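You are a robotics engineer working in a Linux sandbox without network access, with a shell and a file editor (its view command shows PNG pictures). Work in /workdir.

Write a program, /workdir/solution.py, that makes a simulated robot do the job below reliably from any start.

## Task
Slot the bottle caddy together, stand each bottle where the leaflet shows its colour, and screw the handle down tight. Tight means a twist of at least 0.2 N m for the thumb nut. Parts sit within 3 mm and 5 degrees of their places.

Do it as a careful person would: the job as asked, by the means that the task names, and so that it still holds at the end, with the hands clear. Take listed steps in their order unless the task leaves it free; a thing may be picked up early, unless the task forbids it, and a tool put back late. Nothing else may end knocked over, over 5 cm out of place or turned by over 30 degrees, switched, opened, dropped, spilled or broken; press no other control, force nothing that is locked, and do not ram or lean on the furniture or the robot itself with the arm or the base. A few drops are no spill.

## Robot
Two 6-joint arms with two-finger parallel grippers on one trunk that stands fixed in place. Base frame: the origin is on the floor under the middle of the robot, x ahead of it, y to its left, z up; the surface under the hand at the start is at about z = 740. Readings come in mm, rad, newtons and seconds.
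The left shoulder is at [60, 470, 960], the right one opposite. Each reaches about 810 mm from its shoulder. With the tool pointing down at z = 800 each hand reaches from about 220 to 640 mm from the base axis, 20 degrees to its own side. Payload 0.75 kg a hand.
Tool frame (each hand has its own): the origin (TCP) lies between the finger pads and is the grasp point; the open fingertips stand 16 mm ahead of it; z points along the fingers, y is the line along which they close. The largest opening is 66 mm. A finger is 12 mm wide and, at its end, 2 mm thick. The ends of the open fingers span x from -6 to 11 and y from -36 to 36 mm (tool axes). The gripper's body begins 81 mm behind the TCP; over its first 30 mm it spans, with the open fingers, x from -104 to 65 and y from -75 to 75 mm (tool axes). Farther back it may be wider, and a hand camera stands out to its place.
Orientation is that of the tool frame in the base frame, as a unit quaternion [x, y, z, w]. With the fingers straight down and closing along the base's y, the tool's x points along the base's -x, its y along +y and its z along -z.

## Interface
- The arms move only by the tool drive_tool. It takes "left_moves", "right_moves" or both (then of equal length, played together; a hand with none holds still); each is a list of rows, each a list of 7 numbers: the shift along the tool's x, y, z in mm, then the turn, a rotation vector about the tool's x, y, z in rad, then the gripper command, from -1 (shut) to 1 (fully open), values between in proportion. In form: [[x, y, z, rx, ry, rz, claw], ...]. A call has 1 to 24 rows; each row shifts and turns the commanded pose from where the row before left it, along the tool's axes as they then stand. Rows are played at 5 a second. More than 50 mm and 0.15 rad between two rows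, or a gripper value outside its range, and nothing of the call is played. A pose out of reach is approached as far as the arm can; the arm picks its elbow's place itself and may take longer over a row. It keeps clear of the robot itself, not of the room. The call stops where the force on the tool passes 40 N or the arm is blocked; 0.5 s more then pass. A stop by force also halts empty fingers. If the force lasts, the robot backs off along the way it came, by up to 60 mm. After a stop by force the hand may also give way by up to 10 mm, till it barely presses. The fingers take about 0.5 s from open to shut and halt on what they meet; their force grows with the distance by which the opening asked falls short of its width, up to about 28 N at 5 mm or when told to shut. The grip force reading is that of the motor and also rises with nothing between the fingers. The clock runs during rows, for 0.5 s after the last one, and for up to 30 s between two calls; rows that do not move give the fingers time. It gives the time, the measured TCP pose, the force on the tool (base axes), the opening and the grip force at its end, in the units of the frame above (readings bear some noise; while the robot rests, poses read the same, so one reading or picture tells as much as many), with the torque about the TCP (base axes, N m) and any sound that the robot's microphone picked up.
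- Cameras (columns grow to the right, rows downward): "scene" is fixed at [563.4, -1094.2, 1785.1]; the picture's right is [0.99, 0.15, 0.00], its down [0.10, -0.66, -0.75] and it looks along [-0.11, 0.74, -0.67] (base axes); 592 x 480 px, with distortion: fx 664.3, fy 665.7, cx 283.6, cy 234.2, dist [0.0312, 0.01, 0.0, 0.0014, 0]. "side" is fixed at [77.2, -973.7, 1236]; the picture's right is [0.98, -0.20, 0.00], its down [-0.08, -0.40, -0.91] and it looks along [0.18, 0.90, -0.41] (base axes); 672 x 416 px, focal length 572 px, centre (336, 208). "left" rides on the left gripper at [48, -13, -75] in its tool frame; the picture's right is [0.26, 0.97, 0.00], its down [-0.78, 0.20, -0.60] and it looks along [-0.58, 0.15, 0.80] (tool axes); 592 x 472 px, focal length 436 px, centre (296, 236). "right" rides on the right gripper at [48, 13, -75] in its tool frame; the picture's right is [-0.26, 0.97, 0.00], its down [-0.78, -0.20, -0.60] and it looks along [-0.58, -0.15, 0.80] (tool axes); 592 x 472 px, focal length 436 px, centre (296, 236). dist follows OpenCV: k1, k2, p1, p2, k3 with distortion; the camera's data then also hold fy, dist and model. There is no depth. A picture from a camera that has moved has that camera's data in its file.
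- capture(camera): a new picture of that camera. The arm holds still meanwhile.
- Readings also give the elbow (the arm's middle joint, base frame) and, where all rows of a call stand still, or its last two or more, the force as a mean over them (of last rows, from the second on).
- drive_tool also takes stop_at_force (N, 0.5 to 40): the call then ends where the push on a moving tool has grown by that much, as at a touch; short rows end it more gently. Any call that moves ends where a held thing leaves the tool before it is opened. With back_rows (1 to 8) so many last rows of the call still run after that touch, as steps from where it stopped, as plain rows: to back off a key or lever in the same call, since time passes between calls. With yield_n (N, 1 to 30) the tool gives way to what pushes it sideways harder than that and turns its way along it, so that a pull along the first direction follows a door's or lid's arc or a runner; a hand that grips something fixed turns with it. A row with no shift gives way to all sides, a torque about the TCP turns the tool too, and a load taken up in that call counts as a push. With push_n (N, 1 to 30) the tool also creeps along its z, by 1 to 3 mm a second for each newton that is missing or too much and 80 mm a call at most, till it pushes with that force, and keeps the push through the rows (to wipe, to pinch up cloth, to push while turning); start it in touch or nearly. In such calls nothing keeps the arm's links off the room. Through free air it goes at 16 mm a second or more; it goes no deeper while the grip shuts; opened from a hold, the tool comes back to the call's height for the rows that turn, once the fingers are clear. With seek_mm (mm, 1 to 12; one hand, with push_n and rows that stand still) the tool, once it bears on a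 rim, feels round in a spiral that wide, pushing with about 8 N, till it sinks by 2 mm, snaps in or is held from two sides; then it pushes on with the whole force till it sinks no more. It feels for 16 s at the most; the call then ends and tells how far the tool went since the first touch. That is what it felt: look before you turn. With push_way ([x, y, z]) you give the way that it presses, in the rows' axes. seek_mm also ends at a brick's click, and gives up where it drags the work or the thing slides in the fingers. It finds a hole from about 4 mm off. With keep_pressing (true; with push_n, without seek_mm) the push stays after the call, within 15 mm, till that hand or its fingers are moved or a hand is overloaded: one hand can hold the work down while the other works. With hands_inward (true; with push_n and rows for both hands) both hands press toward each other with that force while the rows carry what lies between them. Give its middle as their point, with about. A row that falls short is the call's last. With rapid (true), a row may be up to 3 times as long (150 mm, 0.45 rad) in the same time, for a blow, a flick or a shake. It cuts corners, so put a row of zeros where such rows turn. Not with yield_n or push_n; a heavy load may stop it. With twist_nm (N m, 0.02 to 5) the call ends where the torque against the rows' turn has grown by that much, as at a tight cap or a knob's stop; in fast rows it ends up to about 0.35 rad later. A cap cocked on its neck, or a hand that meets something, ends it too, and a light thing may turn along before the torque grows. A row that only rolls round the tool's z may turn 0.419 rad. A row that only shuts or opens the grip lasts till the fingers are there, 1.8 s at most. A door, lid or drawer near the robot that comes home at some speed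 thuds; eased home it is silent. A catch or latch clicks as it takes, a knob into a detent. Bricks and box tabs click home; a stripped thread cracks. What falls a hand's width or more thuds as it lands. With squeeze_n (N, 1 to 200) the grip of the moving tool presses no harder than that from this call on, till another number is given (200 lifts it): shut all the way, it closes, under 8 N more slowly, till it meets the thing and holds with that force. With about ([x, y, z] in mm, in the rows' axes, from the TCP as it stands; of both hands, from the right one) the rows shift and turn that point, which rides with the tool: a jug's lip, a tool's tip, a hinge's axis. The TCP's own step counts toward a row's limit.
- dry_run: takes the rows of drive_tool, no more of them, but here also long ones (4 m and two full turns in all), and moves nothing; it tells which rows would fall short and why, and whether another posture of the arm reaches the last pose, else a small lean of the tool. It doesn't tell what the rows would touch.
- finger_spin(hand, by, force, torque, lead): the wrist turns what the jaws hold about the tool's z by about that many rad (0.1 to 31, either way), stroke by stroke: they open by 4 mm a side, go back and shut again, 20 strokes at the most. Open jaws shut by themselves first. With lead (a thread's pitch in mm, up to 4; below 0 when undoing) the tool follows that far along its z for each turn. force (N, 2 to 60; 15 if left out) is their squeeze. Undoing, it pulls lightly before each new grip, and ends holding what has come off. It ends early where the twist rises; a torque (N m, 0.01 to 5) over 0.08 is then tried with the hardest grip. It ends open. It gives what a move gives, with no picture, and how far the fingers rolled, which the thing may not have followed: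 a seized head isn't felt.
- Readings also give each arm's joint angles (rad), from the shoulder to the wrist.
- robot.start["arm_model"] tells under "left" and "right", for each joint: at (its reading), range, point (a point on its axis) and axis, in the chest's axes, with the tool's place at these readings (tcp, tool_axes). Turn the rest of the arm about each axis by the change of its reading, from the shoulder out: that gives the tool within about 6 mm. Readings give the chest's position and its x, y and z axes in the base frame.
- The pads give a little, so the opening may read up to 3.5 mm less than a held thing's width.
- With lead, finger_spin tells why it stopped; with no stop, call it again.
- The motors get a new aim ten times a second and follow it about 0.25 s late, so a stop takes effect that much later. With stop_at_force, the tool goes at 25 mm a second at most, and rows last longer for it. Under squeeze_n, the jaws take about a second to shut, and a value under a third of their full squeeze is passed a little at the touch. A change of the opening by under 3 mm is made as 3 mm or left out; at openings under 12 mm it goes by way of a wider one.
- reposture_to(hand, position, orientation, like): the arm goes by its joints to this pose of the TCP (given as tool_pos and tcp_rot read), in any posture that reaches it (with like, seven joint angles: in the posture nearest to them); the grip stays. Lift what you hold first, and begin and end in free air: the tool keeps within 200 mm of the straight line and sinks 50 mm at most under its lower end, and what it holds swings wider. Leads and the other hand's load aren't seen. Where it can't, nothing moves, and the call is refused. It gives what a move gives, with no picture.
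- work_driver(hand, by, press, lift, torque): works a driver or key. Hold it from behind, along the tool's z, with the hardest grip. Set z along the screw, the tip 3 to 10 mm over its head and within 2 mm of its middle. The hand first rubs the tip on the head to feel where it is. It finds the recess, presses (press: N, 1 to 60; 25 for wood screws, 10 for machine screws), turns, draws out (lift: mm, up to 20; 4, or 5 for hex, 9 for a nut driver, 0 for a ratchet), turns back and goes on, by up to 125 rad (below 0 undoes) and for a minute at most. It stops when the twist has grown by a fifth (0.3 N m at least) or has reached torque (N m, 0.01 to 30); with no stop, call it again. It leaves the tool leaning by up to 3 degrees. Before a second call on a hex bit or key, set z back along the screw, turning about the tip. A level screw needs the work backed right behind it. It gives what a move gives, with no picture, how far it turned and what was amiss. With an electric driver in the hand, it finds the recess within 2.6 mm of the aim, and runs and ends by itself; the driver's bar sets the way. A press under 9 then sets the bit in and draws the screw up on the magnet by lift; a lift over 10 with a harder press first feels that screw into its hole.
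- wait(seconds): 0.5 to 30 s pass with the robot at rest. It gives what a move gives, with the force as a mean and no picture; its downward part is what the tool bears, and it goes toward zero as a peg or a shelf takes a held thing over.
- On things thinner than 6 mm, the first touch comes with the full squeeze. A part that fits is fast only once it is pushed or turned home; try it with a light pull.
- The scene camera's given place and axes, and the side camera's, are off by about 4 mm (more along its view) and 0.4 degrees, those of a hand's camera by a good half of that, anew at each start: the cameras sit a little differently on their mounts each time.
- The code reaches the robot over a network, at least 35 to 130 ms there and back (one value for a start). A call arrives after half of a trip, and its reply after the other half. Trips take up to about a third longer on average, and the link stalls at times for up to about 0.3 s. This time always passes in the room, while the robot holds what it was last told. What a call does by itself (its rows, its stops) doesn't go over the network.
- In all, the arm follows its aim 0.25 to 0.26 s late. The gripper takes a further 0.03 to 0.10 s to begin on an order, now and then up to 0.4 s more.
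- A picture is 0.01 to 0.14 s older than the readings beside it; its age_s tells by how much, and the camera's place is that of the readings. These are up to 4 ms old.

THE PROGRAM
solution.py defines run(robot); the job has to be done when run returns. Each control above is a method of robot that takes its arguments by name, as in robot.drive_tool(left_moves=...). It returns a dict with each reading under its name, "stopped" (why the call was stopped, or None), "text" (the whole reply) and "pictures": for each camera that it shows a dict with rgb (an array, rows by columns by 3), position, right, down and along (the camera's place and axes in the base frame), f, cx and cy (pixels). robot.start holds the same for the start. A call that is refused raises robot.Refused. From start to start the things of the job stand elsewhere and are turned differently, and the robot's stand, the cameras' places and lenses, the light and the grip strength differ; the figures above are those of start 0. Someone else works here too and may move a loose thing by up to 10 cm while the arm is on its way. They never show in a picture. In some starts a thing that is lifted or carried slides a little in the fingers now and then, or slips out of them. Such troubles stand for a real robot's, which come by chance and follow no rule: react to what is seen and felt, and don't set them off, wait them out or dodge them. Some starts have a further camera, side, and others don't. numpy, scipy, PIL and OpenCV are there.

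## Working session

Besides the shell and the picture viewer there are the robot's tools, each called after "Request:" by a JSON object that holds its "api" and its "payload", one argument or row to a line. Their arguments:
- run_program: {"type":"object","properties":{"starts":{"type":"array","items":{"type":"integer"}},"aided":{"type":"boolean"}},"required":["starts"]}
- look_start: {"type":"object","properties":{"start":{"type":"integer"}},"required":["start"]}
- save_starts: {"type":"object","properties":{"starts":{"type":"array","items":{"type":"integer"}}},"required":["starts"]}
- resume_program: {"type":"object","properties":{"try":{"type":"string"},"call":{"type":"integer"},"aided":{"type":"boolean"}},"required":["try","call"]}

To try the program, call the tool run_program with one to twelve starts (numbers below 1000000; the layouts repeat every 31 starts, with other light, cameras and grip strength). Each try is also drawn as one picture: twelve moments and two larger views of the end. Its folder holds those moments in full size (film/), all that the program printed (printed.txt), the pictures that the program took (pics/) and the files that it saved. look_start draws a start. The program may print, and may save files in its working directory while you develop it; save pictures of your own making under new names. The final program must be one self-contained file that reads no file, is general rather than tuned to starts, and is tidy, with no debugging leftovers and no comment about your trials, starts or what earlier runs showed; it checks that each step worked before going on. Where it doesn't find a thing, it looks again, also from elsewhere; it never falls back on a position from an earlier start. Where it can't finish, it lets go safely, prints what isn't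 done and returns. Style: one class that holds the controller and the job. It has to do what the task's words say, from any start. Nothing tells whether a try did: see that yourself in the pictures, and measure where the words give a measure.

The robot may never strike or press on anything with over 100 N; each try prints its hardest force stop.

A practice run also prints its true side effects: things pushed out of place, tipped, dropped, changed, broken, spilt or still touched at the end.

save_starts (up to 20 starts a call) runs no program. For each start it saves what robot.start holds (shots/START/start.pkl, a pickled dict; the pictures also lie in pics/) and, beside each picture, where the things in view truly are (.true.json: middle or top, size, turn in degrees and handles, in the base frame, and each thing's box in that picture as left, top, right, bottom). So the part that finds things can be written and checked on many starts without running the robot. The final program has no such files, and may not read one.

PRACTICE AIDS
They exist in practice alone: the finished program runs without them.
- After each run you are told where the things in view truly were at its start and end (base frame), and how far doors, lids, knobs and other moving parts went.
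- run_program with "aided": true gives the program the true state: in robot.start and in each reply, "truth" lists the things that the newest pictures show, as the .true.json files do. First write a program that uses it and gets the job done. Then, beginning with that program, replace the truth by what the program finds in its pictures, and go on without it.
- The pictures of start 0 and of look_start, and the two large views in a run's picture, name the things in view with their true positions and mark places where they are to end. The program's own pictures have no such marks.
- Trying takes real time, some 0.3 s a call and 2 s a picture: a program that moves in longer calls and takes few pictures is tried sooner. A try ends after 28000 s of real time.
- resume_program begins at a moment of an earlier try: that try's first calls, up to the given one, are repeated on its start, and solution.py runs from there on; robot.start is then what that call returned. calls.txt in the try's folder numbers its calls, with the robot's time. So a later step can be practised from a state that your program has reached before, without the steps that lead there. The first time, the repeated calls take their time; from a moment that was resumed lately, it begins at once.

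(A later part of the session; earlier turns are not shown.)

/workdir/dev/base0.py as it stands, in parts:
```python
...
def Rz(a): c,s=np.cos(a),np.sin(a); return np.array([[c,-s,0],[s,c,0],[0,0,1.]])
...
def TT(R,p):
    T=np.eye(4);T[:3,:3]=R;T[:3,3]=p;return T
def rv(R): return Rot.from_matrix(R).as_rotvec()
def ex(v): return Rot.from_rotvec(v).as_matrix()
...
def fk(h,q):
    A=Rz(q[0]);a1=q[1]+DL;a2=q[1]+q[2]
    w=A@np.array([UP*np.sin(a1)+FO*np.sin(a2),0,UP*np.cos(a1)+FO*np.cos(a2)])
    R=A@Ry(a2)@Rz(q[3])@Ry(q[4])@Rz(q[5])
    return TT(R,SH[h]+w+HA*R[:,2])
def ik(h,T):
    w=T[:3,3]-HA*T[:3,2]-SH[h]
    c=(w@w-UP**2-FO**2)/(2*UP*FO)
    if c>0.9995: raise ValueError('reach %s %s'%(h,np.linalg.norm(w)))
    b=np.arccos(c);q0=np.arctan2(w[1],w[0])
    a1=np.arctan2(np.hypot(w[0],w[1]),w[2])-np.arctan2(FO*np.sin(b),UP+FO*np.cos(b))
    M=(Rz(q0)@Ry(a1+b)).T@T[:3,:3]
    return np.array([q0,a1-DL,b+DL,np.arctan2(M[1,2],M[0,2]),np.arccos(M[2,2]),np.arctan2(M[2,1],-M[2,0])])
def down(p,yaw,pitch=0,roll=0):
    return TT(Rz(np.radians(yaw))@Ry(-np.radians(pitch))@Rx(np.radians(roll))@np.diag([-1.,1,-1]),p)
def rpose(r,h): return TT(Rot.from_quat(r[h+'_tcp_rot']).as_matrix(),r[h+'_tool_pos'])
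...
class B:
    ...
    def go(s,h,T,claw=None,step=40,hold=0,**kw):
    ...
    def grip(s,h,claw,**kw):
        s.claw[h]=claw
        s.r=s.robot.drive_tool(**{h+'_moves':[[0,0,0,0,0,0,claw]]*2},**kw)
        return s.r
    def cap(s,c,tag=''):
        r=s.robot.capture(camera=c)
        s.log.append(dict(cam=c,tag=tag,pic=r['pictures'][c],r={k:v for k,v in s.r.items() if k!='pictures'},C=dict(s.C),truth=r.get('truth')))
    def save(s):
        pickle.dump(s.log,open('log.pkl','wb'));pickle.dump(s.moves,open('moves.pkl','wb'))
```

```bash
cd /workdir/dev && cat > geo0.py <<'E'
import numpy as np, cv2
from scipy.spatial import ConvexHull, cKDTree
from scipy.spatial.transform import Rotation as Rot
from base0 import TT,Rz,Ry,Rx,ex,rv
def prism(poly,axis,lo,hi):
    P=np.array(poly,float)
    return np.vstack([np.insert(P,axis,lo,1),np.insert(P,axis,hi,1)])
def box(x0,x1,y0,y1,z0,z1): return prism([(x0,y0),(x1,y0),(x1,y1),(x0,y1)],2,z0,z1)
def hull(V):
    H=ConvexHull(V);E=[]
    for e in H.equations:
        if not any(np.allclose(e,f,atol=1e-6) for f in E): E.append(e)
    E=np.array(E);on=np.abs(V@E[:,:3].T+E[:,3])<1e-5
    edges=[(i,j) for i in range(len(V)) for j in range(i) if (on[i]&on[j]).sum()>=2]
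    return E,edges
class Shape:
    def __init__(s,pieces,step=3.):
        s.pieces=pieces;s.planes=[];idx=[];off=0
        for V in pieces:
            E,edges=hull(V);s.planes.append(E)
            for i,j in edges:
                L=np.linalg.norm(V[i]-V[j]);n=int(L/step)
                for k in range(n): idx.append((i+off,j+off,(k+.5)/n))
            off+=len(V)
        m=max(len(E) for E in s.planes)
        s.E=np.array([np.vstack([E]+[E[:1]]*(m-len(E))) for E in s.planes])
        idx=np.array(idx);s.i=idx[:,0].astype(int);s.j=idx[:,1].astype(int);s.u=idx[:,2:]
        P,D=s.pts(pieces)
        a=np.cross(D,[.3,.5,.81]);a/=np.linalg.norm(a,axis=1)[:,None];b=np.cross(D,a)
        fr=np.mean([s.inside(P+.3*(a*np.cos(t)+b*np.sin(t))) for t in np.arange(36)*np.pi/18],0)
        k=fr<0.45
        s.i,s.j,s.u=s.i[k],s.j[k],s.u[k];s.P,s.D=P[k],D[k];s.fr=fr[k]
    def pts(s,pieces):
        V=np.vstack(pieces);D=V[s.j]-V[s.i]
        return V[s.i]+D*s.u,D/np.linalg.norm(D,axis=1)[:,None]
    def inside(s,P): return ((s.E[:,:,:3]@P.T+s.E[:,:,3:]).max(1)<1e-6).any(0)
    def blocks(s,P,c):
        a=s.E[:,:,:3]@P.T+s.E[:,:,3:]+0.08;b=(s.E[:,:,:3]@c+s.E[:,:,3]+0.08)[:,:,None]
        with np.errstate(divide='ignore',invalid='ignore'): t=a/(a-b)
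        lo=np.where(a>0,np.where(b>0,2,t),0).max(1);hi=np.where((b>0)&(a<=0),t,1).min(1)
        return (lo<hi).any(0)
def cyl(x,y,r,z0,z1,n=12): return prism([(x+r*np.cos(t),y+r*np.sin(t)) for t in np.arange(n)*2*np.pi/n],2,z0,z1)
def frame_pieces(d):
    out=[box(-d['wi'],d['wi'],-82,82,0,d['fl'])]
    for sx in(-1,1):
        out.append(prism([(-82,0),(82,0),(82,d['h1']),(d['w'],d['h2']),(-d['w'],d['h2']),(-82,d['h1'])],0,sx*d['wi'],sx*117))
        g=d['g']/2;c=d['ch'];cz=d['cz'];h=d['h3']
        for sy in(-1,1):
            a,b=g,d['ys']-g
            out.append(prism([(sy*y,z) for y,z in [(a,d['fl']),(b,d['fl']),(b,h-cz),(b-c,h),(a+c,h),(a,h-cz)]],0,sx*d['ci'],sx*d['wi']))
            a,b=d['ys']+g,82
            out.append(prism([(sy*y,z) for y,z in [(a,d['fl']),(b,d['fl']),(b,h),(a+c,h),(a,h-cz)]],0,sx*d['ci'],sx*d['wi']))
    return out
def camT(p): return TT(np.array([p['right'],p['down'],p['along']]).T,p['position'])
def ortho(T):
    T=T.copy();T[:3,:3]=Rot.from_matrix(T[:3,:3]).as_matrix();return T
def proj(p,X): return X[:,:2]/X[:,2:]*p['f']+[p['cx']-.5,p['cy']-.5]
def ap(T,P): return P@T[:3,:3].T+T[:3,3]
def feat(p):
    im=np.sqrt(p['rgb'].astype(np.float32))*16
    return cv2.GaussianBlur(im,(0,0),0.7)
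def fingermask(p):
    m=(cv2.GaussianBlur(p['rgb'],(0,0),2).max(2)<58).astype(np.uint8)
    m=cv2.morphologyEx(m,cv2.MORPH_OPEN,np.ones((11,11)))
    return cv2.dilate(m,np.ones((13,13)))
def samples(sh,p,M,mask,others=()):
    X=ap(M,sh.P);c=np.linalg.inv(M)[:3,3]
    k=np.where(X[:,2]>20)[0];u=proj(p,X[k]);h,w=mask.shape
    ok=(u[:,0]>4)&(u[:,0]<w-5)&(u[:,1]>4)&(u[:,1]<h-5);k=k[ok];u=u[ok]
    ok=mask[u[:,1].astype(int),u[:,0].astype(int)]==0;k=k[ok];u=u[ok]
    ok=~sh.blocks(sh.P[k],c);k=k[ok];u=u[ok]
    for o,Mo in others:
        Mi=np.linalg.inv(Mo);ok=~o.blocks(ap(Mi,X[k]),Mi[:3,3]);k=k[ok];u=u[ok]
    t=proj(p,ap(M,sh.P[k]+sh.D[k]*.1))-u;t/=np.linalg.norm(t,axis=1)[:,None]
    return k,u,np.c_[-t[:,1],t[:,0]]
def search(F,u,n,R):
    s=np.arange(-R-1,R+1.1,.5);t=np.c_[n[:,1],-n[:,0]]
    pr=0
    for a in(-2,0,2):
        xy=(u[:,None]+n[:,None]*s[None,:,None]+a*t[:,None]).astype(np.float32)
        pr=pr+cv2.remap(F,xy[...,0],xy[...,1],cv2.INTER_LINEAR,borderMode=cv2.BORDER_REPLICATE)/3
    g=np.linalg.norm(pr[:,2:]-pr[:,:-2],axis=2);s=s[1:-1]
    pk=(g[:,1:-1]>g[:,:-2])&(g[:,1:-1]>=g[:,2:])
    sc=np.where(pk,np.minimum(g[:,1:-1],25)*np.exp(-.5*(s[1:-1]/(R*.6))**2),0)
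    i=sc.argmax(1)+1;r=np.arange(len(u));a,b,c=g[r,i-1],g[r,i],g[r,i+1]
    d=s[i]+.5*np.clip(.5*(a-c)/(a-2*b+c-1e-6),-1,1)
    return d,np.where(sc.max(1)>0,b,0)
def jac(p,X,n):
    gX=np.c_[n*p['f']/X[:,2:],-(n*X[:,:2]).sum(1)*p['f']/X[:,2]**2]
    return gX,np.c_[gX,np.cross(X,gX)]
def fit(sh,p,M,F,mask,Rs=(20,14,10,7,5,3,3,2,2),others=()):
    for R in Rs:
        k,u,n=samples(sh,p,M,mask,others)
        d,g=search(F,u,n,R);tg=u+n*d[:,None]
        for it in range(4):
            X=ap(M,sh.P[k]);r=((tg-proj(p,X))*n).sum(1)
            w=np.clip((g-2)/8,0,1)/(1+(r/(R*.25))**2)
            J=jac(p,X,n)[1];A=J.T@(J*w[:,None])+np.diag([1e-1]*3+[3e3]*3)*R
            x=np.linalg.solve(A,J.T@(w*r));M=TT(ex(x[3:]),x[:3])@M
    return M,dict(k=k,u=u,n=n,tg=tg,w=w,r=r,A=A)
def shift(sh,p,M,F,mask,R=60):
    gx=cv2.Sobel(F,-1,1,0)/8;gy=cv2.Sobel(F,-1,0,1)/8
    G=np.array([cv2.GaussianBlur(np.minimum(np.linalg.norm(gx*np.cos(a)+gy*np.sin(a),axis=2),8)-.7*np.minimum(np.linalg.norm(-gx*np.sin(a)+gy*np.cos(a),axis=2),8),(0,0),2.5)*(mask==0) for a in np.arange(12)*np.pi/12])
    G=np.pad(G,((0,0),(R,R),(R,R)));best=[]
    for rz in np.radians([-6,-4,-2,0,2,4,6]):
        M1=TT(Rz(rz),[0,0,0])@M;k,u,n=samples(sh,p,M1,mask*0)
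        b=np.round(np.arctan2(n[:,1],n[:,0])/np.pi*12).astype(int)%12;S=0
        for (x,y),a in zip(u.astype(int),b): S=S+G[a,y:y+2*R+1:2,x:x+2*R+1:2]
        iy,ix=np.unravel_index(S.argmax(),S.shape)
        best.append((S.max(),TT(ex(np.array([-(2*iy-R),2*ix-R,0])/p['f']),[0,0,0])@M1))
    return [b[1] for b in sorted(best,key=lambda b:-b[0])]
def draw(p,info,sc=2):
    im=cv2.resize(p['rgb'][:,:,::-1],None,fx=sc,fy=sc,interpolation=cv2.INTER_CUBIC)
    for u,w in zip(info['u'],info['w']): cv2.circle(im,tuple(((u+.5)*sc).astype(int)),1,(0,int(255*w),int(255*(1-w))),-1)
    return cv2.rotate(im,cv2.ROTATE_180)
E
cat > fit1.py <<'E'
from geo0 import *
import pickle
np.set_printoptions(precision=2,suppress=True,linewidth=170)
L=pickle.load(open('../runs/006_start1/log.pkl','rb'))
d=dict(wi=105,fl=12,h1=66,w=20,h2=162,g=7,ch=3,cz=4,h3=62,ys=70,ci=100)
W=TT(Rz(-np.pi/2),[442,146,740])
sh=Shape(frame_pieces(d))
Fs=[feat(l['pic']) for l in L];Ms=[fingermask(l['pic']) for l in L];P=[]
for l,F,m in zip(L,Fs,Ms):
    p=l['pic'];M=np.linalg.inv(ortho(camT(p)))@W
    c=[fit(sh,p,M1,F,m,(10,7,5,4)) for M1 in shift(sh,p,M,F,m)[:3]]
    P.append(max(c,key=lambda x:x[1]['w'].sum())[0])
keys=list(d)
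for R in (7,6,5,4,3,3,2,2):
    sh=Shape(frame_pieces(d));S=np.eye(len(keys))*.3;b=0;infos=[]
    dP=np.array([(sh.pts(frame_pieces({**d,k:d[k]+.01}))[0]-sh.P)/.01 for k in keys])
    for i,l in enumerate(L):
        p=l['pic'];P[i],I=fit(sh,p,P[i],Fs[i],Ms[i],(R,R));infos.append(I)
        if I['w'].mean()<.3: continue
        gX,J=jac(p,ap(P[i],sh.P[I['k']]),I['n']);Jd=np.einsum('ni,kni->nk',gX@P[i][:3,:3],dP[:,I['k']]);w=I['w'][:,None]
        A=J.T@(J*w);Bm=J.T@(Jd*w);S+=Jd.T@(Jd*w)-Bm.T@np.linalg.solve(A,Bm);b=b+Jd.T@(I['w']*I['r'])-Bm.T@np.linalg.solve(A,J.T@(I['w']*I['r']))
    x=np.linalg.solve(S,b)
    for k,v in zip(keys,x): d[k]=round(float(d[k]+v*1.2),2)
    print(d)
from base0 import rpose
for i,l in enumerate(L):
    p=l['pic'];Cr=ortho(camT(p));Ct=W@np.linalg.inv(P[i]);H=rpose(l['r'],'left');Ht=Ct@np.linalg.inv(Cr)@H
    print(i,l['tag'].ljust(28),len(infos[i]['w']),round(infos[i]['w'].mean(),2),'dp',Ht[:3,3]-H[:3,3],'rot',np.degrees(rv(Ht[:3,:3]@H[:3,:3].T)),'tool',np.degrees(rv(H[:3,:3].T@Ht[:3,:3])))
pickle.dump((d,P),open('fit1.pkl','wb'))
ims=[draw(L[i]['pic'],infos[i],1.5) for i in (5,9,21,26)]
cv2.imwrite('../view/a.png',np.vstack([np.hstack(ims[:2]),np.hstack(ims[2:])]))
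E
time python3 fit1.py
```

```text
{'wi': 104.78, 'fl': 9.33, 'h1': 66.05, 'w': 19.36, 'h2': 160.11, 'g': 6.66, 'ch': 2.56, 'cz': 4.54, 'h3': 61.73, 'ys': 69.7, 'ci': 99.77}
{'wi': 104.61, 'fl': 6.9, 'h1': 65.38, 'w': 18.9, 'h2': 158.17, 'g': 6.52, 'ch': 2.27, 'cz': 4.64, 'h3': 61.03, 'ys': 69.41, 'ci': 99.55}
{'wi': 104.45, 'fl': 7.06, 'h1': 66.72, 'w': 18.69, 'h2': 158.47, 'g': 6.43, 'ch': 2.06, 'cz': 4.43, 'h3': 62.3, 'ys': 69.11, 'ci': 99.22}
{'wi': 104.25, 'fl': 7.12, 'h1': 67.68, 'w': 18.62, 'h2': 158.38, 'g': 6.4, 'ch': 1.78, 'cz': 3.62, 'h3': 63.49, 'ys': 68.65, 'ci': 98.82}
{'wi': 104.19, 'fl': 7.36, 'h1': 68.71, 'w': 18.55, 'h2': 158.92, 'g': 6.36, 'ch': 1.65, 'cz': 3.09, 'h3': 64.68, 'ys': 68.36, 'ci': 98.7}
{'wi': 104.17, 'fl': 7.4, 'h1': 69.37, 'w': 18.49, 'h2': 159.29, 'g': 6.34, 'ch': 1.52, 'cz': 2.37, 'h3': 65.44, 'ys': 68.19, 'ci': 98.69}
{'wi': 104.17, 'fl': 7.52, 'h1': 69.92, 'w': 18.44, 'h2': 159.6, 'g': 6.32, 'ch': 1.46, 'cz': 2.02, 'h3': 65.95, 'ys': 68.13, 'ci': 98.7}
{'wi': 104.18, 'fl': 7.52, 'h1': 70.26, 'w': 18.37, 'h2': 159.79, 'g': 6.33, 'ch': 1.34, 'cz': 1.68, 'h3': 66.28, 'ys': 68.1, 'ci': 98.71}
0 ((400, 250, 1050), 0, 0)     229 0.53 dp [ 12.09   9.06 -29.43] rot [ 0.12 -0.76 -0.73] tool [-0.12 -0.77  0.72]
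1 ((442, 146, 1000), 0, 0)     425 0.37 dp [ 4.58 -0.37 -7.17] rot [ 0.98 -0.7   1.16] tool [-0.99 -0.69 -1.16]
2 ((442, 146, 1000), -45, 0)   421 0.5 dp [ 1.72  9.38 -1.04] rot [ 1.27 -0.82 -0.09] tool [-1.48  0.31  0.09]
3 ((442, 146, 1000), -90, 0)   407 0.72 dp [  2.78  -1.09 -10.03] rot [ 1.2  -1.16 -0.07] tool [-1.17  1.2   0.07]
4 ((442, 146, 900), -90, 0)    358 0.38 dp [ 1.78 14.88 -9.19] rot [-0.01 -1.39 -0.99] tool [-1.39 -0.02  1.  ]
5 ((442, 146, 850), -90, 0)    181 0.5 dp [-0.08  0.86 -8.9 ] rot [ 3.79 -2.03  0.56] tool [-2.03  3.8  -0.53]
6 ((442, 126, 830), -90, 0)    133 0.55 dp [ 2.1   9.43 -8.71] rot [ 1.24 -1.05 -0.84] tool [-1.06  1.24  0.84]
7 ((442, 120, 870), -90, 20)   174 0.51 dp [ 1.52  3.24 -9.33] rot [ 3.12 -0.65 -1.58] tool [-0.12  3.13  1.68]
8 ((442, 100, 960), -90, 0)    366 0.47 dp [ 3.28  1.4  -3.87] rot [ 2.47 -0.88 -0.34] tool [-0.87  2.47  0.34]
9 ((430, 70, 960), -90, 0)     410 0.46 dp [ 2.36  1.73 -2.92] rot [ 1.97 -0.8  -0.39] tool [-0.79  1.97  0.39]
10 ((442, 146, 1000), -135, 0)  415 0.71 dp [  0.38  -2.12 -10.39] rot [ 1.32 -1.14 -0.06] tool [0.13 1.74 0.03]
11 ((442, 146, 1000), -180, 0)  357 0.41 dp [2.94 4.33 0.14] rot [ 1.96 -1.16 -0.37] tool [1.96 1.18 0.34]
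12 ((442, 146, 1000), 0, 0)     382 0.37 dp [ -3.3  -10.09   3.42] rot [ 1.29 -1.33 -0.25] tool [-1.3  -1.33  0.21]
13 ((442, 146, 1000), 45, 0)    409 0.39 dp [-3.7   4.72 -4.99] rot [-1.09 -1.78 -2.04] tool [ 2.03 -0.54  2.02]
14 ((442, 146, 1000), 90, 0)    367 0.39 dp [  6.72   1.1  -15.98] rot [ 1.21  1.11 -0.24] tool [-1.11 -1.21  0.23]
15 ((442, 146, 900), 90, 0)     345 0.38 dp [ 0.41  1.57 -8.25] rot [-1.7  -0.72  0.73] tool [ 0.73  1.69 -0.74]
16 ((442, 166, 840), 90, 0)     209 0.57 dp [-2.3   0.78 -9.47] rot [ 0.32 -1.37 -1.25] tool [ 1.37 -0.31  1.25]
17 ((442, 240, 960), 90, -10)   394 0.41 dp [-3.09 -2.05 -4.36] rot [ 0.83 -1.6  -1.08] tool [ 1.41 -0.83  1.32]
18 ((442, 146, 1000), 0, 0)     453 0.33 dp [ 5.49 -2.71 -3.97] rot [ 0.94 -0.66  2.07] tool [-0.94 -0.65 -2.07]
19 ((360, 146, 950), 0, 0)      424 0.6 dp [  2.18  -0.07 -10.46] rot [ 1.35 -1.57 -0.49] tool [-1.35 -1.58  0.45]
20 ((340, 146, 860), 0, 10)     349 0.7 dp [ 3.44 -0.45 -8.3 ] rot [ 0.87 -1.18 -1.14] tool [-0.65 -1.18  1.28]
21 ((340, 200, 860), 0, 10)     394 0.68 dp [ 3.27 -0.73 -8.27] rot [ 0.98 -1.07 -1.23] tool [-0.76 -1.09  1.36]
22 ((340, 200, 1000), 0, 0)     486 0.62 dp [  1.92   0.3  -10.79] rot [ 1.47 -1.59 -0.44] tool [-1.48 -1.59  0.4 ]
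23 ((420, 257, 970), 0, 0)      186 0.54 dp [ 14.02   5.27 -27.4 ] rot [ 0.12 -0.2  -0.57] tool [-0.12 -0.21  0.57]
24 ((400, 257, 960), 0, 20)     223 0.66 dp [-2.24 -1.42 -3.8 ] rot [ 1.61 -1.61 -0.58] tool [-1.32 -1.62  1.07]
25 ((400, 330, 1000), -90, 0)   601 0.63 dp [ 0.63 -1.72 -9.13] rot [ 1.83 -0.85 -0.53] tool [-0.84  1.83  0.53]
26 ((442, 350, 900), -90, 10)   337 0.57 dp [ -0.28  -2.55 -10.01] rot [ 1.89 -0.26 -1.01] tool [-0.08  1.88  1.05]
27 ((442, 350, 1000), -90, 0)   617 0.62 dp [ 0.4  -1.1  -9.09] rot [ 1.86 -0.53 -0.47] tool [-0.53  1.86  0.44]
real	0m9.249s
user	0m8.443s
sys	0m0.810s
```

View /workdir/view/a.png

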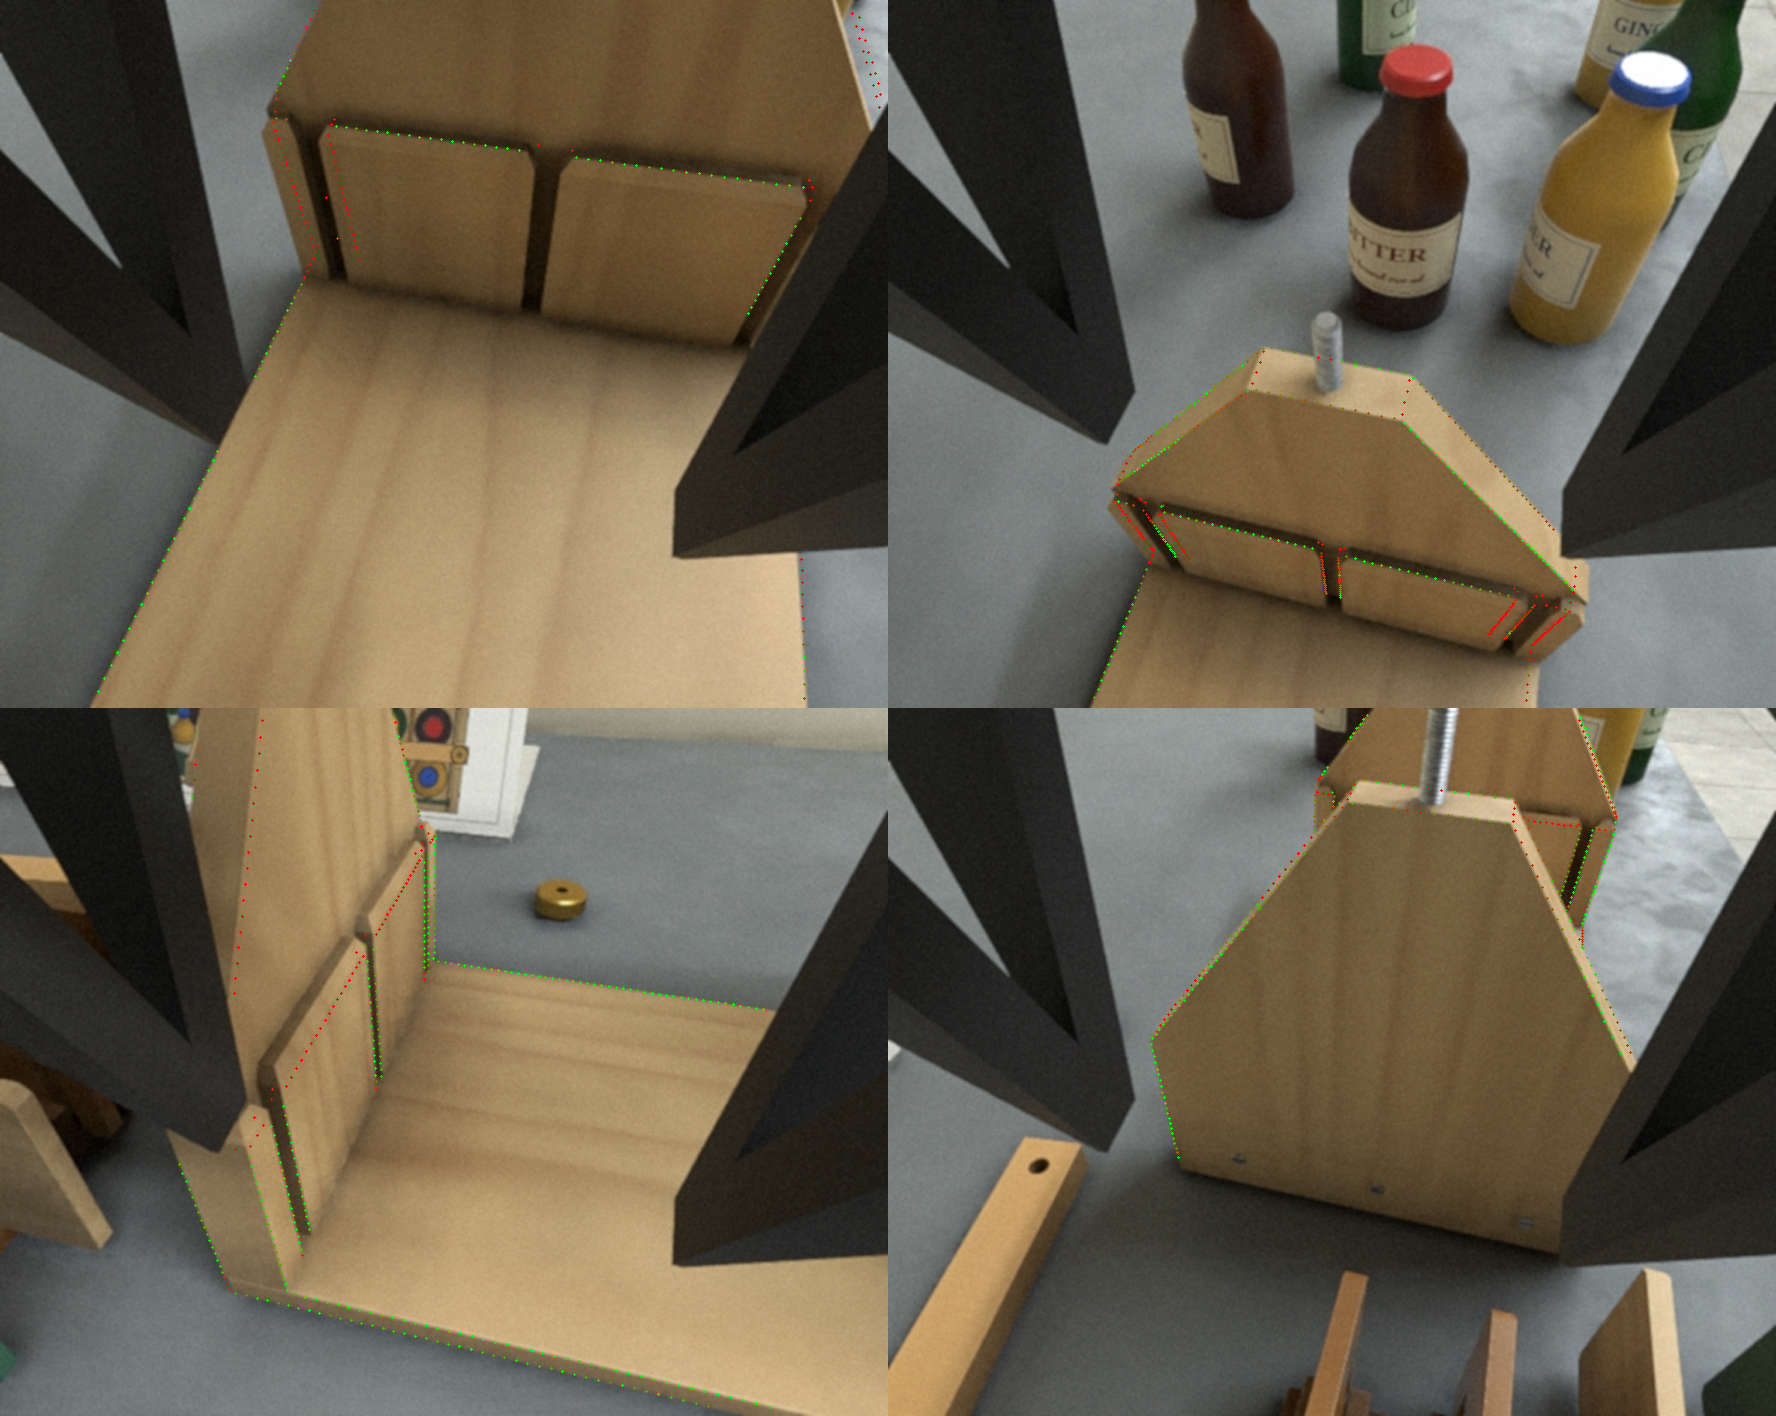

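```bash
cd /workdir/dev && python3 - <<'E'
s=open('geo0.py').read()
s=s.replace("def fingermask(p):\n    m=(cv2.GaussianBlur(p['rgb'],(0,0),2).max(2)<58).astype(np.uint8)","def fingermask(p):\n    m=np.zeros((472,592),np.uint8)\n    for q in ([(0,0),(118,0),(165,265),(148,298),(0,200)],[(592,80),(448,325),(448,374),(592,366)]): cv2.fillPoly(m,[np.array([591,471])-np.array(q)],1)")
open('geo0.py','w').write(s)
s=open('fit1.py').read()
s=s.replace("d=dict(wi=105,fl=12,h1=66,w=20,h2=162,g=7,ch=3,cz=4,h3=62,ys=70,ci=100)","d=dict(wi=105,fl=8,h1=70,w=19,h2=160,g=7,ch=2.5,cz=4,h3=64,ys=70,ci=99.5)\nfrom base0 import rpose")
s=s.replace("""M=np.linalg.inv(ortho(camT(p)))@W
    c=[fit(sh,p,M1,F,m,(10,7,5,4)) for M1 in shift(sh,p,M,F,m)[:3]]""","""H=rpose(l['r'],'left');Ht=TT(ex(np.radians([1.3,-1.2,-.5]))@H[:3,:3],H[:3,3]+[2,-1,-9.5]);M=np.linalg.inv(Ht@np.linalg.inv(H)@ortho(camT(p)))@W
    c=[fit(sh,p,M1,F,m,(7,5,4)) for M1 in shift(sh,p,M,F,m,12)[:1]+[M]]""")
s=s.replace("for R in (7,6,5,4,3,3,2,2):","for R in (7,6,6,6,5,5,4,4,3,3,2,2):")
open('fit1.py','w').write(s)
E
python3 fit1.py | tail -30; cd ..; python3 - <<'E'
import pickle,cv2,numpy as np
L=pickle.load(open('runs/006_start1/log.pkl','rb'));L0=pickle.load(open('runs/004_start0/log.pkl','rb'))
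def c(im,x,y,w,h): return cv2.resize(cv2.rotate(im[:,:,::-1],cv2.ROTATE_180)[y:y+h,x:x+w],(600,600),interpolation=cv2.INTER_CUBIC)
a=[c(L0[13][2]['rgb'],410,0,150,150),c(L[6]['pic']['rgb'],130,20,120,120),c(L[21]['pic']['rgb'],110,200,130,130)]
cv2.imwrite('view/b.png',np.hstack(a))
E
```

```text
{'wi': 104.71, 'fl': 7.8, 'h1': 72.18, 'w': 18.04, 'h2': 161.3, 'g': 6.43, 'ch': 1.01, 'cz': -0.27, 'h3': 67.93, 'ys': 67.97, 'ci': 98.8}
{'wi': 104.72, 'fl': 7.82, 'h1': 72.19, 'w': 18.04, 'h2': 161.31, 'g': 6.43, 'ch': 1.01, 'cz': -0.27, 'h3': 67.94, 'ys': 67.97, 'ci': 98.8}
0 ((400, 250, 1050), 0, 0)     325 0.62 dp [  2.51   1.91 -10.23] rot [ 1.53 -0.9  -0.15] tool [-1.53 -0.9   0.13]
1 ((442, 146, 1000), 0, 0)     395 0.7 dp [ 2.47  1.55 -9.2 ] rot [ 1.34 -1.13 -0.11] tool [-1.34 -1.12  0.1 ]
2 ((442, 146, 1000), -45, 0)   406 0.73 dp [ 3.32 -0.59 -9.01] rot [ 1.37 -1.15  0.05] tool [-1.79  0.15 -0.05]
3 ((442, 146, 1000), -90, 0)   407 0.75 dp [ 2.53 -1.85 -8.77] rot [ 1.23 -1.18  0.08] tool [-1.18  1.23 -0.07]
4 ((442, 146, 900), -90, 0)    351 0.72 dp [ 2.56 -1.96 -8.68] rot [ 1.34 -1.1  -0.63] tool [-1.11  1.33  0.64]
5 ((442, 146, 850), -90, 0)    252 0.71 dp [ 2.39 -1.9  -8.63] rot [ 1.16 -1.06 -0.89] tool [-1.06  1.15  0.9 ]
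6 ((442, 126, 830), -90, 0)    192 0.68 dp [ 2.09 -1.83 -8.46] rot [ 1.24 -1.06 -0.85] tool [-1.07  1.24  0.85]
7 ((442, 120, 870), -90, 20)   211 0.42 dp [  3.02   3.05 -14.88] rot [-1.99 -1.45 -3.01] tool [-0.39 -1.97  3.33]
8 ((442, 100, 960), -90, 0)    364 0.74 dp [ 3.12 -2.34 -8.9 ] rot [ 1.17 -1.2  -0.18] tool [-1.2   1.17  0.18]
9 ((430, 70, 960), -90, 0)     411 0.71 dp [ 2.97 -2.24 -8.8 ] rot [ 1.11 -1.27 -0.1 ] tool [-1.26  1.12  0.1 ]
10 ((442, 146, 1000), -135, 0)  422 0.7 dp [ 1.01 -2.62 -8.83] rot [ 1.31 -1.07 -0.26] tool [0.17 1.69 0.24]
11 ((442, 146, 1000), -180, 0)  300 0.66 dp [-0.92 -2.69 -9.36] rot [ 1.39 -1.11 -0.24] tool [1.39 1.12 0.21]
12 ((442, 146, 1000), 0, 0)     351 0.67 dp [ 2.6   1.43 -8.88] rot [ 1.34 -1.18 -0.16] tool [-1.34 -1.17  0.11]
13 ((442, 146, 1000), 45, 0)    416 0.77 dp [ 0.92  2.47 -9.11] rot [ 1.19 -1.14 -0.17] tool [-0.04 -1.65  0.14]
14 ((442, 146, 1000), 90, 0)    432 0.72 dp [-0.91  1.53 -9.61] rot [ 1.29 -1.06 -0.15] tool [ 1.05 -1.3   0.12]
15 ((442, 146, 900), 90, 0)     403 0.71 dp [-1.22  1.67 -8.93] rot [ 1.16 -1.09 -0.62] tool [ 1.09 -1.16  0.63]
16 ((442, 166, 840), 90, 0)     215 0.69 dp [-1.75  0.81 -8.8 ] rot [ 1.16 -1.08 -1.  ] tool [ 1.07 -1.15  1.01]
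17 ((442, 240, 960), 90, -10)   407 0.65 dp [ -2.42   0.75 -10.33] rot [ 1.55 -0.77 -0.67] tool [ 0.66 -1.56  0.78]
18 ((442, 146, 1000), 0, 0)     408 0.7 dp [ 2.9   1.58 -9.12] rot [ 1.3  -1.13 -0.1 ] tool [-1.3  -1.14  0.09]
19 ((360, 146, 950), 0, 0)      455 0.69 dp [ 2.73  0.79 -9.06] rot [ 1.23 -1.31 -0.66] tool [-1.23 -1.33  0.62]
20 ((340, 146, 860), 0, 10)     378 0.74 dp [ 3.41 -0.83 -7.98] rot [ 0.98 -1.18 -1.05] tool [-0.78 -1.17  1.22]
21 ((340, 200, 860), 0, 10)     401 0.76 dp [ 3.19 -0.89 -7.86] rot [ 1.04 -1.06 -1.17] tool [-0.83 -1.07  1.31]
22 ((340, 200, 1000), 0, 0)     504 0.68 dp [ 3.22  1.07 -9.06] rot [ 1.28 -1.21 -0.46] tool [-1.29 -1.22  0.42]
23 ((420, 257, 970), 0, 0)      292 0.7 dp [ 1.87  1.71 -9.4 ] rot [ 1.55 -0.94 -0.5 ] tool [-1.54 -0.95  0.49]
24 ((400, 257, 960), 0, 20)     231 0.74 dp [ 2.65 -0.23 -6.34] rot [ 1.38 -1.06 -0.73] tool [-1.06 -1.08  1.14]
25 ((400, 330, 1000), -90, 0)   685 0.62 dp [ 1.11 -1.65 -8.46] rot [ 1.59 -0.71 -0.51] tool [-0.71  1.59  0.51]
26 ((442, 350, 900), -90, 10)   401 0.57 dp [-0.3  -2.46 -9.13] rot [ 1.43 -0.48 -1.08] tool [-0.28  1.42  1.16]
27 ((442, 350, 1000), -90, 0)   677 0.64 dp [ 0.54 -1.49 -8.82] rot [ 1.62 -0.53 -0.48] tool [-0.53  1.63  0.46]
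```

View /workdir/view/b.png

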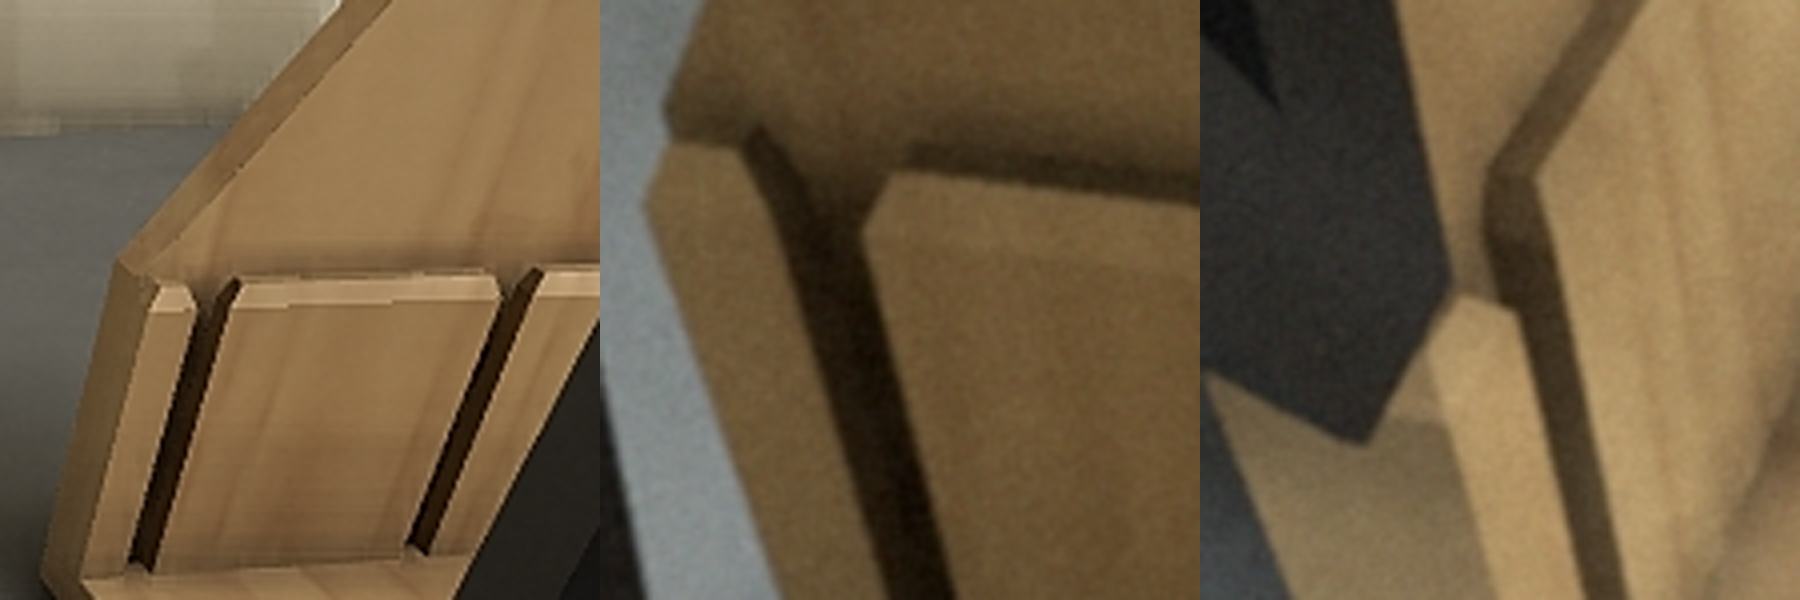

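```bash
cd /workdir/dev && python3 - <<'E'
s=open('geo0.py').read()
i=s.index('def frame_pieces');j=s.index('def camT')
s=s[:i]+'''def frame_pieces(d):
    out=[box(-d['wo'],d['wo'],-82,82,0,d['fl'])]
    for sx in(-1,1):
        out.append(prism([(-82,d['fl']),(82,d['fl']),(82,d['h1']),(d['w'],d['h2']),(-d['w'],d['h2']),(-82,d['h1'])],0,sx*d['wi'],sx*d['wo']))
        g=d['g']/2;c=d['ch'];cz=d['cz'];h=d['h3']
        for sy in(-1,1):
            for a,b in((g,d['ys']-g),(d['ys']+g,82)):
                V=np.vstack([box(d['ci'],d['wi'],a,b,d['fl'],h-cz),box(d['ci']+c,d['wi']-c,a+c,b-c,h,h)[:4]])
                out.append(V*[sx,sy,1])
    return out
'''+s[j:]
open('geo0.py','w').write(s)
s=open('fit1.py').read()
s=s.replace("d=dict(wi=105,fl=8,h1=70,w=19,h2=160,g=7,ch=2.5,cz=4,h3=64,ys=70,ci=99.5)","d=dict(wi=105,wo=117,fl=8,h1=72,w=18,h2=161.5,g=6.5,ch=2,cz=5,h3=70,ys=68,ci=99)")
s=s.replace("for R in (7,6,6,6,5,5,4,4,3,3,2,2):","for R in (4,4,3,3,3,3,2,2,2):").replace("(7,5,4)) for","(7,5,4,3)) for").replace("H[:3,3]+[2,-1,-9.5]","H[:3,3]+[.7,-.3,-9]+H[:3,:3]@[-2,1.7,0]")
s+='''
from base0 import ik,fk
from scipy.optimize import least_squares
obs=[]
for i,l in enumerate(L):
    if infos[i]['w'].mean()<.5: continue
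    p=l['pic'];Cr=ortho(camT(p));H=rpose(l['r'],'left');obs.append((Cr,np.linalg.inv(H)@Cr,P[i],np.linalg.cholesky(infos[i]['A']).T,l))
X0=np.mean([o[1] for o in obs],0);X0=ortho(X0)
def res(x,mode,raw=False):
    out=[]
    for Cr,_,M,U,l in obs:
        q=ik('left',Cr@np.linalg.inv(X0));dq=x[:6].copy()
        if mode>0:
            T=fk('left',q);r=np.hypot(*(T[:2,3]-[60,470]));a=q[1]+q[2]
            dq[1]+=x[15]*(r-500)/500;dq[2]+=x[16]*(np.sin(a)-.9);dq[4]+=x[17]*np.hypot(*T[:2,2])
        if mode>1:
            e=np.clip((q-ik('left',l['C']['left']))/.005,-1,1);dq+=x[18:24]*e
        C=fk('left',q+dq)@X0@TT(ex(x[9:12]),x[6:9]);Wm=TT(Rz(x[14]),[x[12],x[13],0])
        Mp=np.linalg.inv(C)@W@Wm;D=Mp@np.linalg.inv(M);t=np.r_[D[:3,3],rv(D[:3,:3])]
        if raw: out.append(np.r_[(np.linalg.inv(Mp)@M)[:3,3],np.degrees(t[3:])])
        else: out.append(U@t)
    return np.array(out) if raw else np.r_[np.concatenate(out),x[:6]/.05,x[6:9]/3,x[9:12]/.005,x[12:14]/.3,x[14]/.005,x[15:]/.02]
np.set_printoptions(precision=4)
for mode in(0,1,2):
    r=least_squares(res,np.zeros(24),args=(mode,),x_scale='jac');print(mode,r.cost,r.x,'\\n rms',res(r.x,mode,True).std(0))
'''
open('fit1.py','w').write(s)
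E
python3 fit1.py | grep -v dp
```

```text
{'wi': 104.84, 'wo': 117.23, 'fl': 7.82, 'h1': 72.17, 'w': 18.03, 'h2': 161.59, 'g': 6.39, 'ch': 2.81, 'cz': 4.04, 'h3': 71.23, 'ys': 68.01, 'ci': 98.97}
{'wi': 104.72, 'wo': 117.19, 'fl': 7.85, 'h1': 72.29, 'w': 18.04, 'h2': 161.74, 'g': 6.41, 'ch': 2.89, 'cz': 3.37, 'h3': 71.44, 'ys': 68.02, 'ci': 98.93}
{'wi': 104.66, 'wo': 117.15, 'fl': 7.89, 'h1': 72.35, 'w': 18.03, 'h2': 161.74, 'g': 6.41, 'ch': 2.87, 'cz': 3.37, 'h3': 71.53, 'ys': 68.01, 'ci': 98.91}
{'wi': 104.64, 'wo': 117.15, 'fl': 7.9, 'h1': 72.36, 'w': 18.03, 'h2': 161.71, 'g': 6.41, 'ch': 2.86, 'cz': 3.38, 'h3': 71.55, 'ys': 68.01, 'ci': 98.91}
{'wi': 104.64, 'wo': 117.15, 'fl': 7.9, 'h1': 72.37, 'w': 18.02, 'h2': 161.7, 'g': 6.41, 'ch': 2.86, 'cz': 3.38, 'h3': 71.55, 'ys': 68.01, 'ci': 98.91}
{'wi': 104.63, 'wo': 117.15, 'fl': 7.91, 'h1': 72.38, 'w': 18.01, 'h2': 161.68, 'g': 6.41, 'ch': 2.86, 'cz': 3.38, 'h3': 71.55, 'ys': 68.02, 'ci': 98.91}
{'wi': 104.49, 'wo': 117.11, 'fl': 7.95, 'h1': 72.47, 'w': 18.0, 'h2': 161.78, 'g': 6.41, 'ch': 2.79, 'cz': 3.44, 'h3': 71.64, 'ys': 68.01, 'ci': 98.91}
{'wi': 104.4, 'wo': 117.08, 'fl': 7.96, 'h1': 72.51, 'w': 18.0, 'h2': 161.81, 'g': 6.41, 'ch': 2.74, 'cz': 3.49, 'h3': 71.7, 'ys': 68.0, 'ci': 98.91}
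{'wi': 104.48, 'wo': 117.1, 'fl': 7.97, 'h1': 72.48, 'w': 18.0, 'h2': 161.75, 'g': 6.41, 'ch': 2.78, 'cz': 3.46, 'h3': 71.66, 'ys': 68.0, 'ci': 98.91}
0 982.5867162183149 [-0.0116  0.0052 -0.0003  0.0301 -0.0031  0.0031  1.255  -2.3107  6.3326 -0.0008  0.0006  0.0003 -0.3802 -0.3177 -0.0116  0.      0.      0.      0.      0.      0.
  0.      0.      0.    ] 
 rms [0.3449 0.8381 1.7085 0.1525 0.1401 0.0895]
1 959.854113590697 [-0.0116  0.006  -0.0011  0.0301 -0.0033  0.0031  1.27   -2.2561  6.123  -0.0012  0.0006  0.0002 -0.299  -0.2224 -0.0116 -0.0018  0.0025  0.0018  0.      0.      0.
  0.      0.      0.    ] 
 rms [0.3302 0.8165 1.6942 0.1552 0.1402 0.095 ]
2 919.0751303049865 [-0.0118  0.0063 -0.0015  0.0292 -0.0034  0.0026  1.3146 -2.1913  6.0706 -0.0009  0.0004  0.0001 -0.2478 -0.1649 -0.0113 -0.003   0.0028  0.0024  0.0002 -0.      0.0001
  0.0014  0.0002  0.0002] 
 rms [0.3079 0.8258 1.6645 0.157  0.1414 0.1011]
```

```bash
cd /workdir/dev && cat > p3.py <<'E'
def run(robot):
    b=B(robot)
    t0=time.time()
    try: job(b)
    finally: b.save();print(t0,time.time())
def job(b):
    b.go('left',down([400,300,1120],0,0));b.go('right',down([400,-300,1120],0,0))
    b.go('left',down([520,300,1180],0,55));b.go('right',down([520,-300,1180],0,55))
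    for h in ('left','right'):
        for c in (1,.5,0,-.4,-.8):
            b.grip(h,c);b.grip(h,c);b.cap(h,str(b.r[h+'_width']))
E
cat base0.py p3.py > ../solution.py
```

```text
(no output)
```

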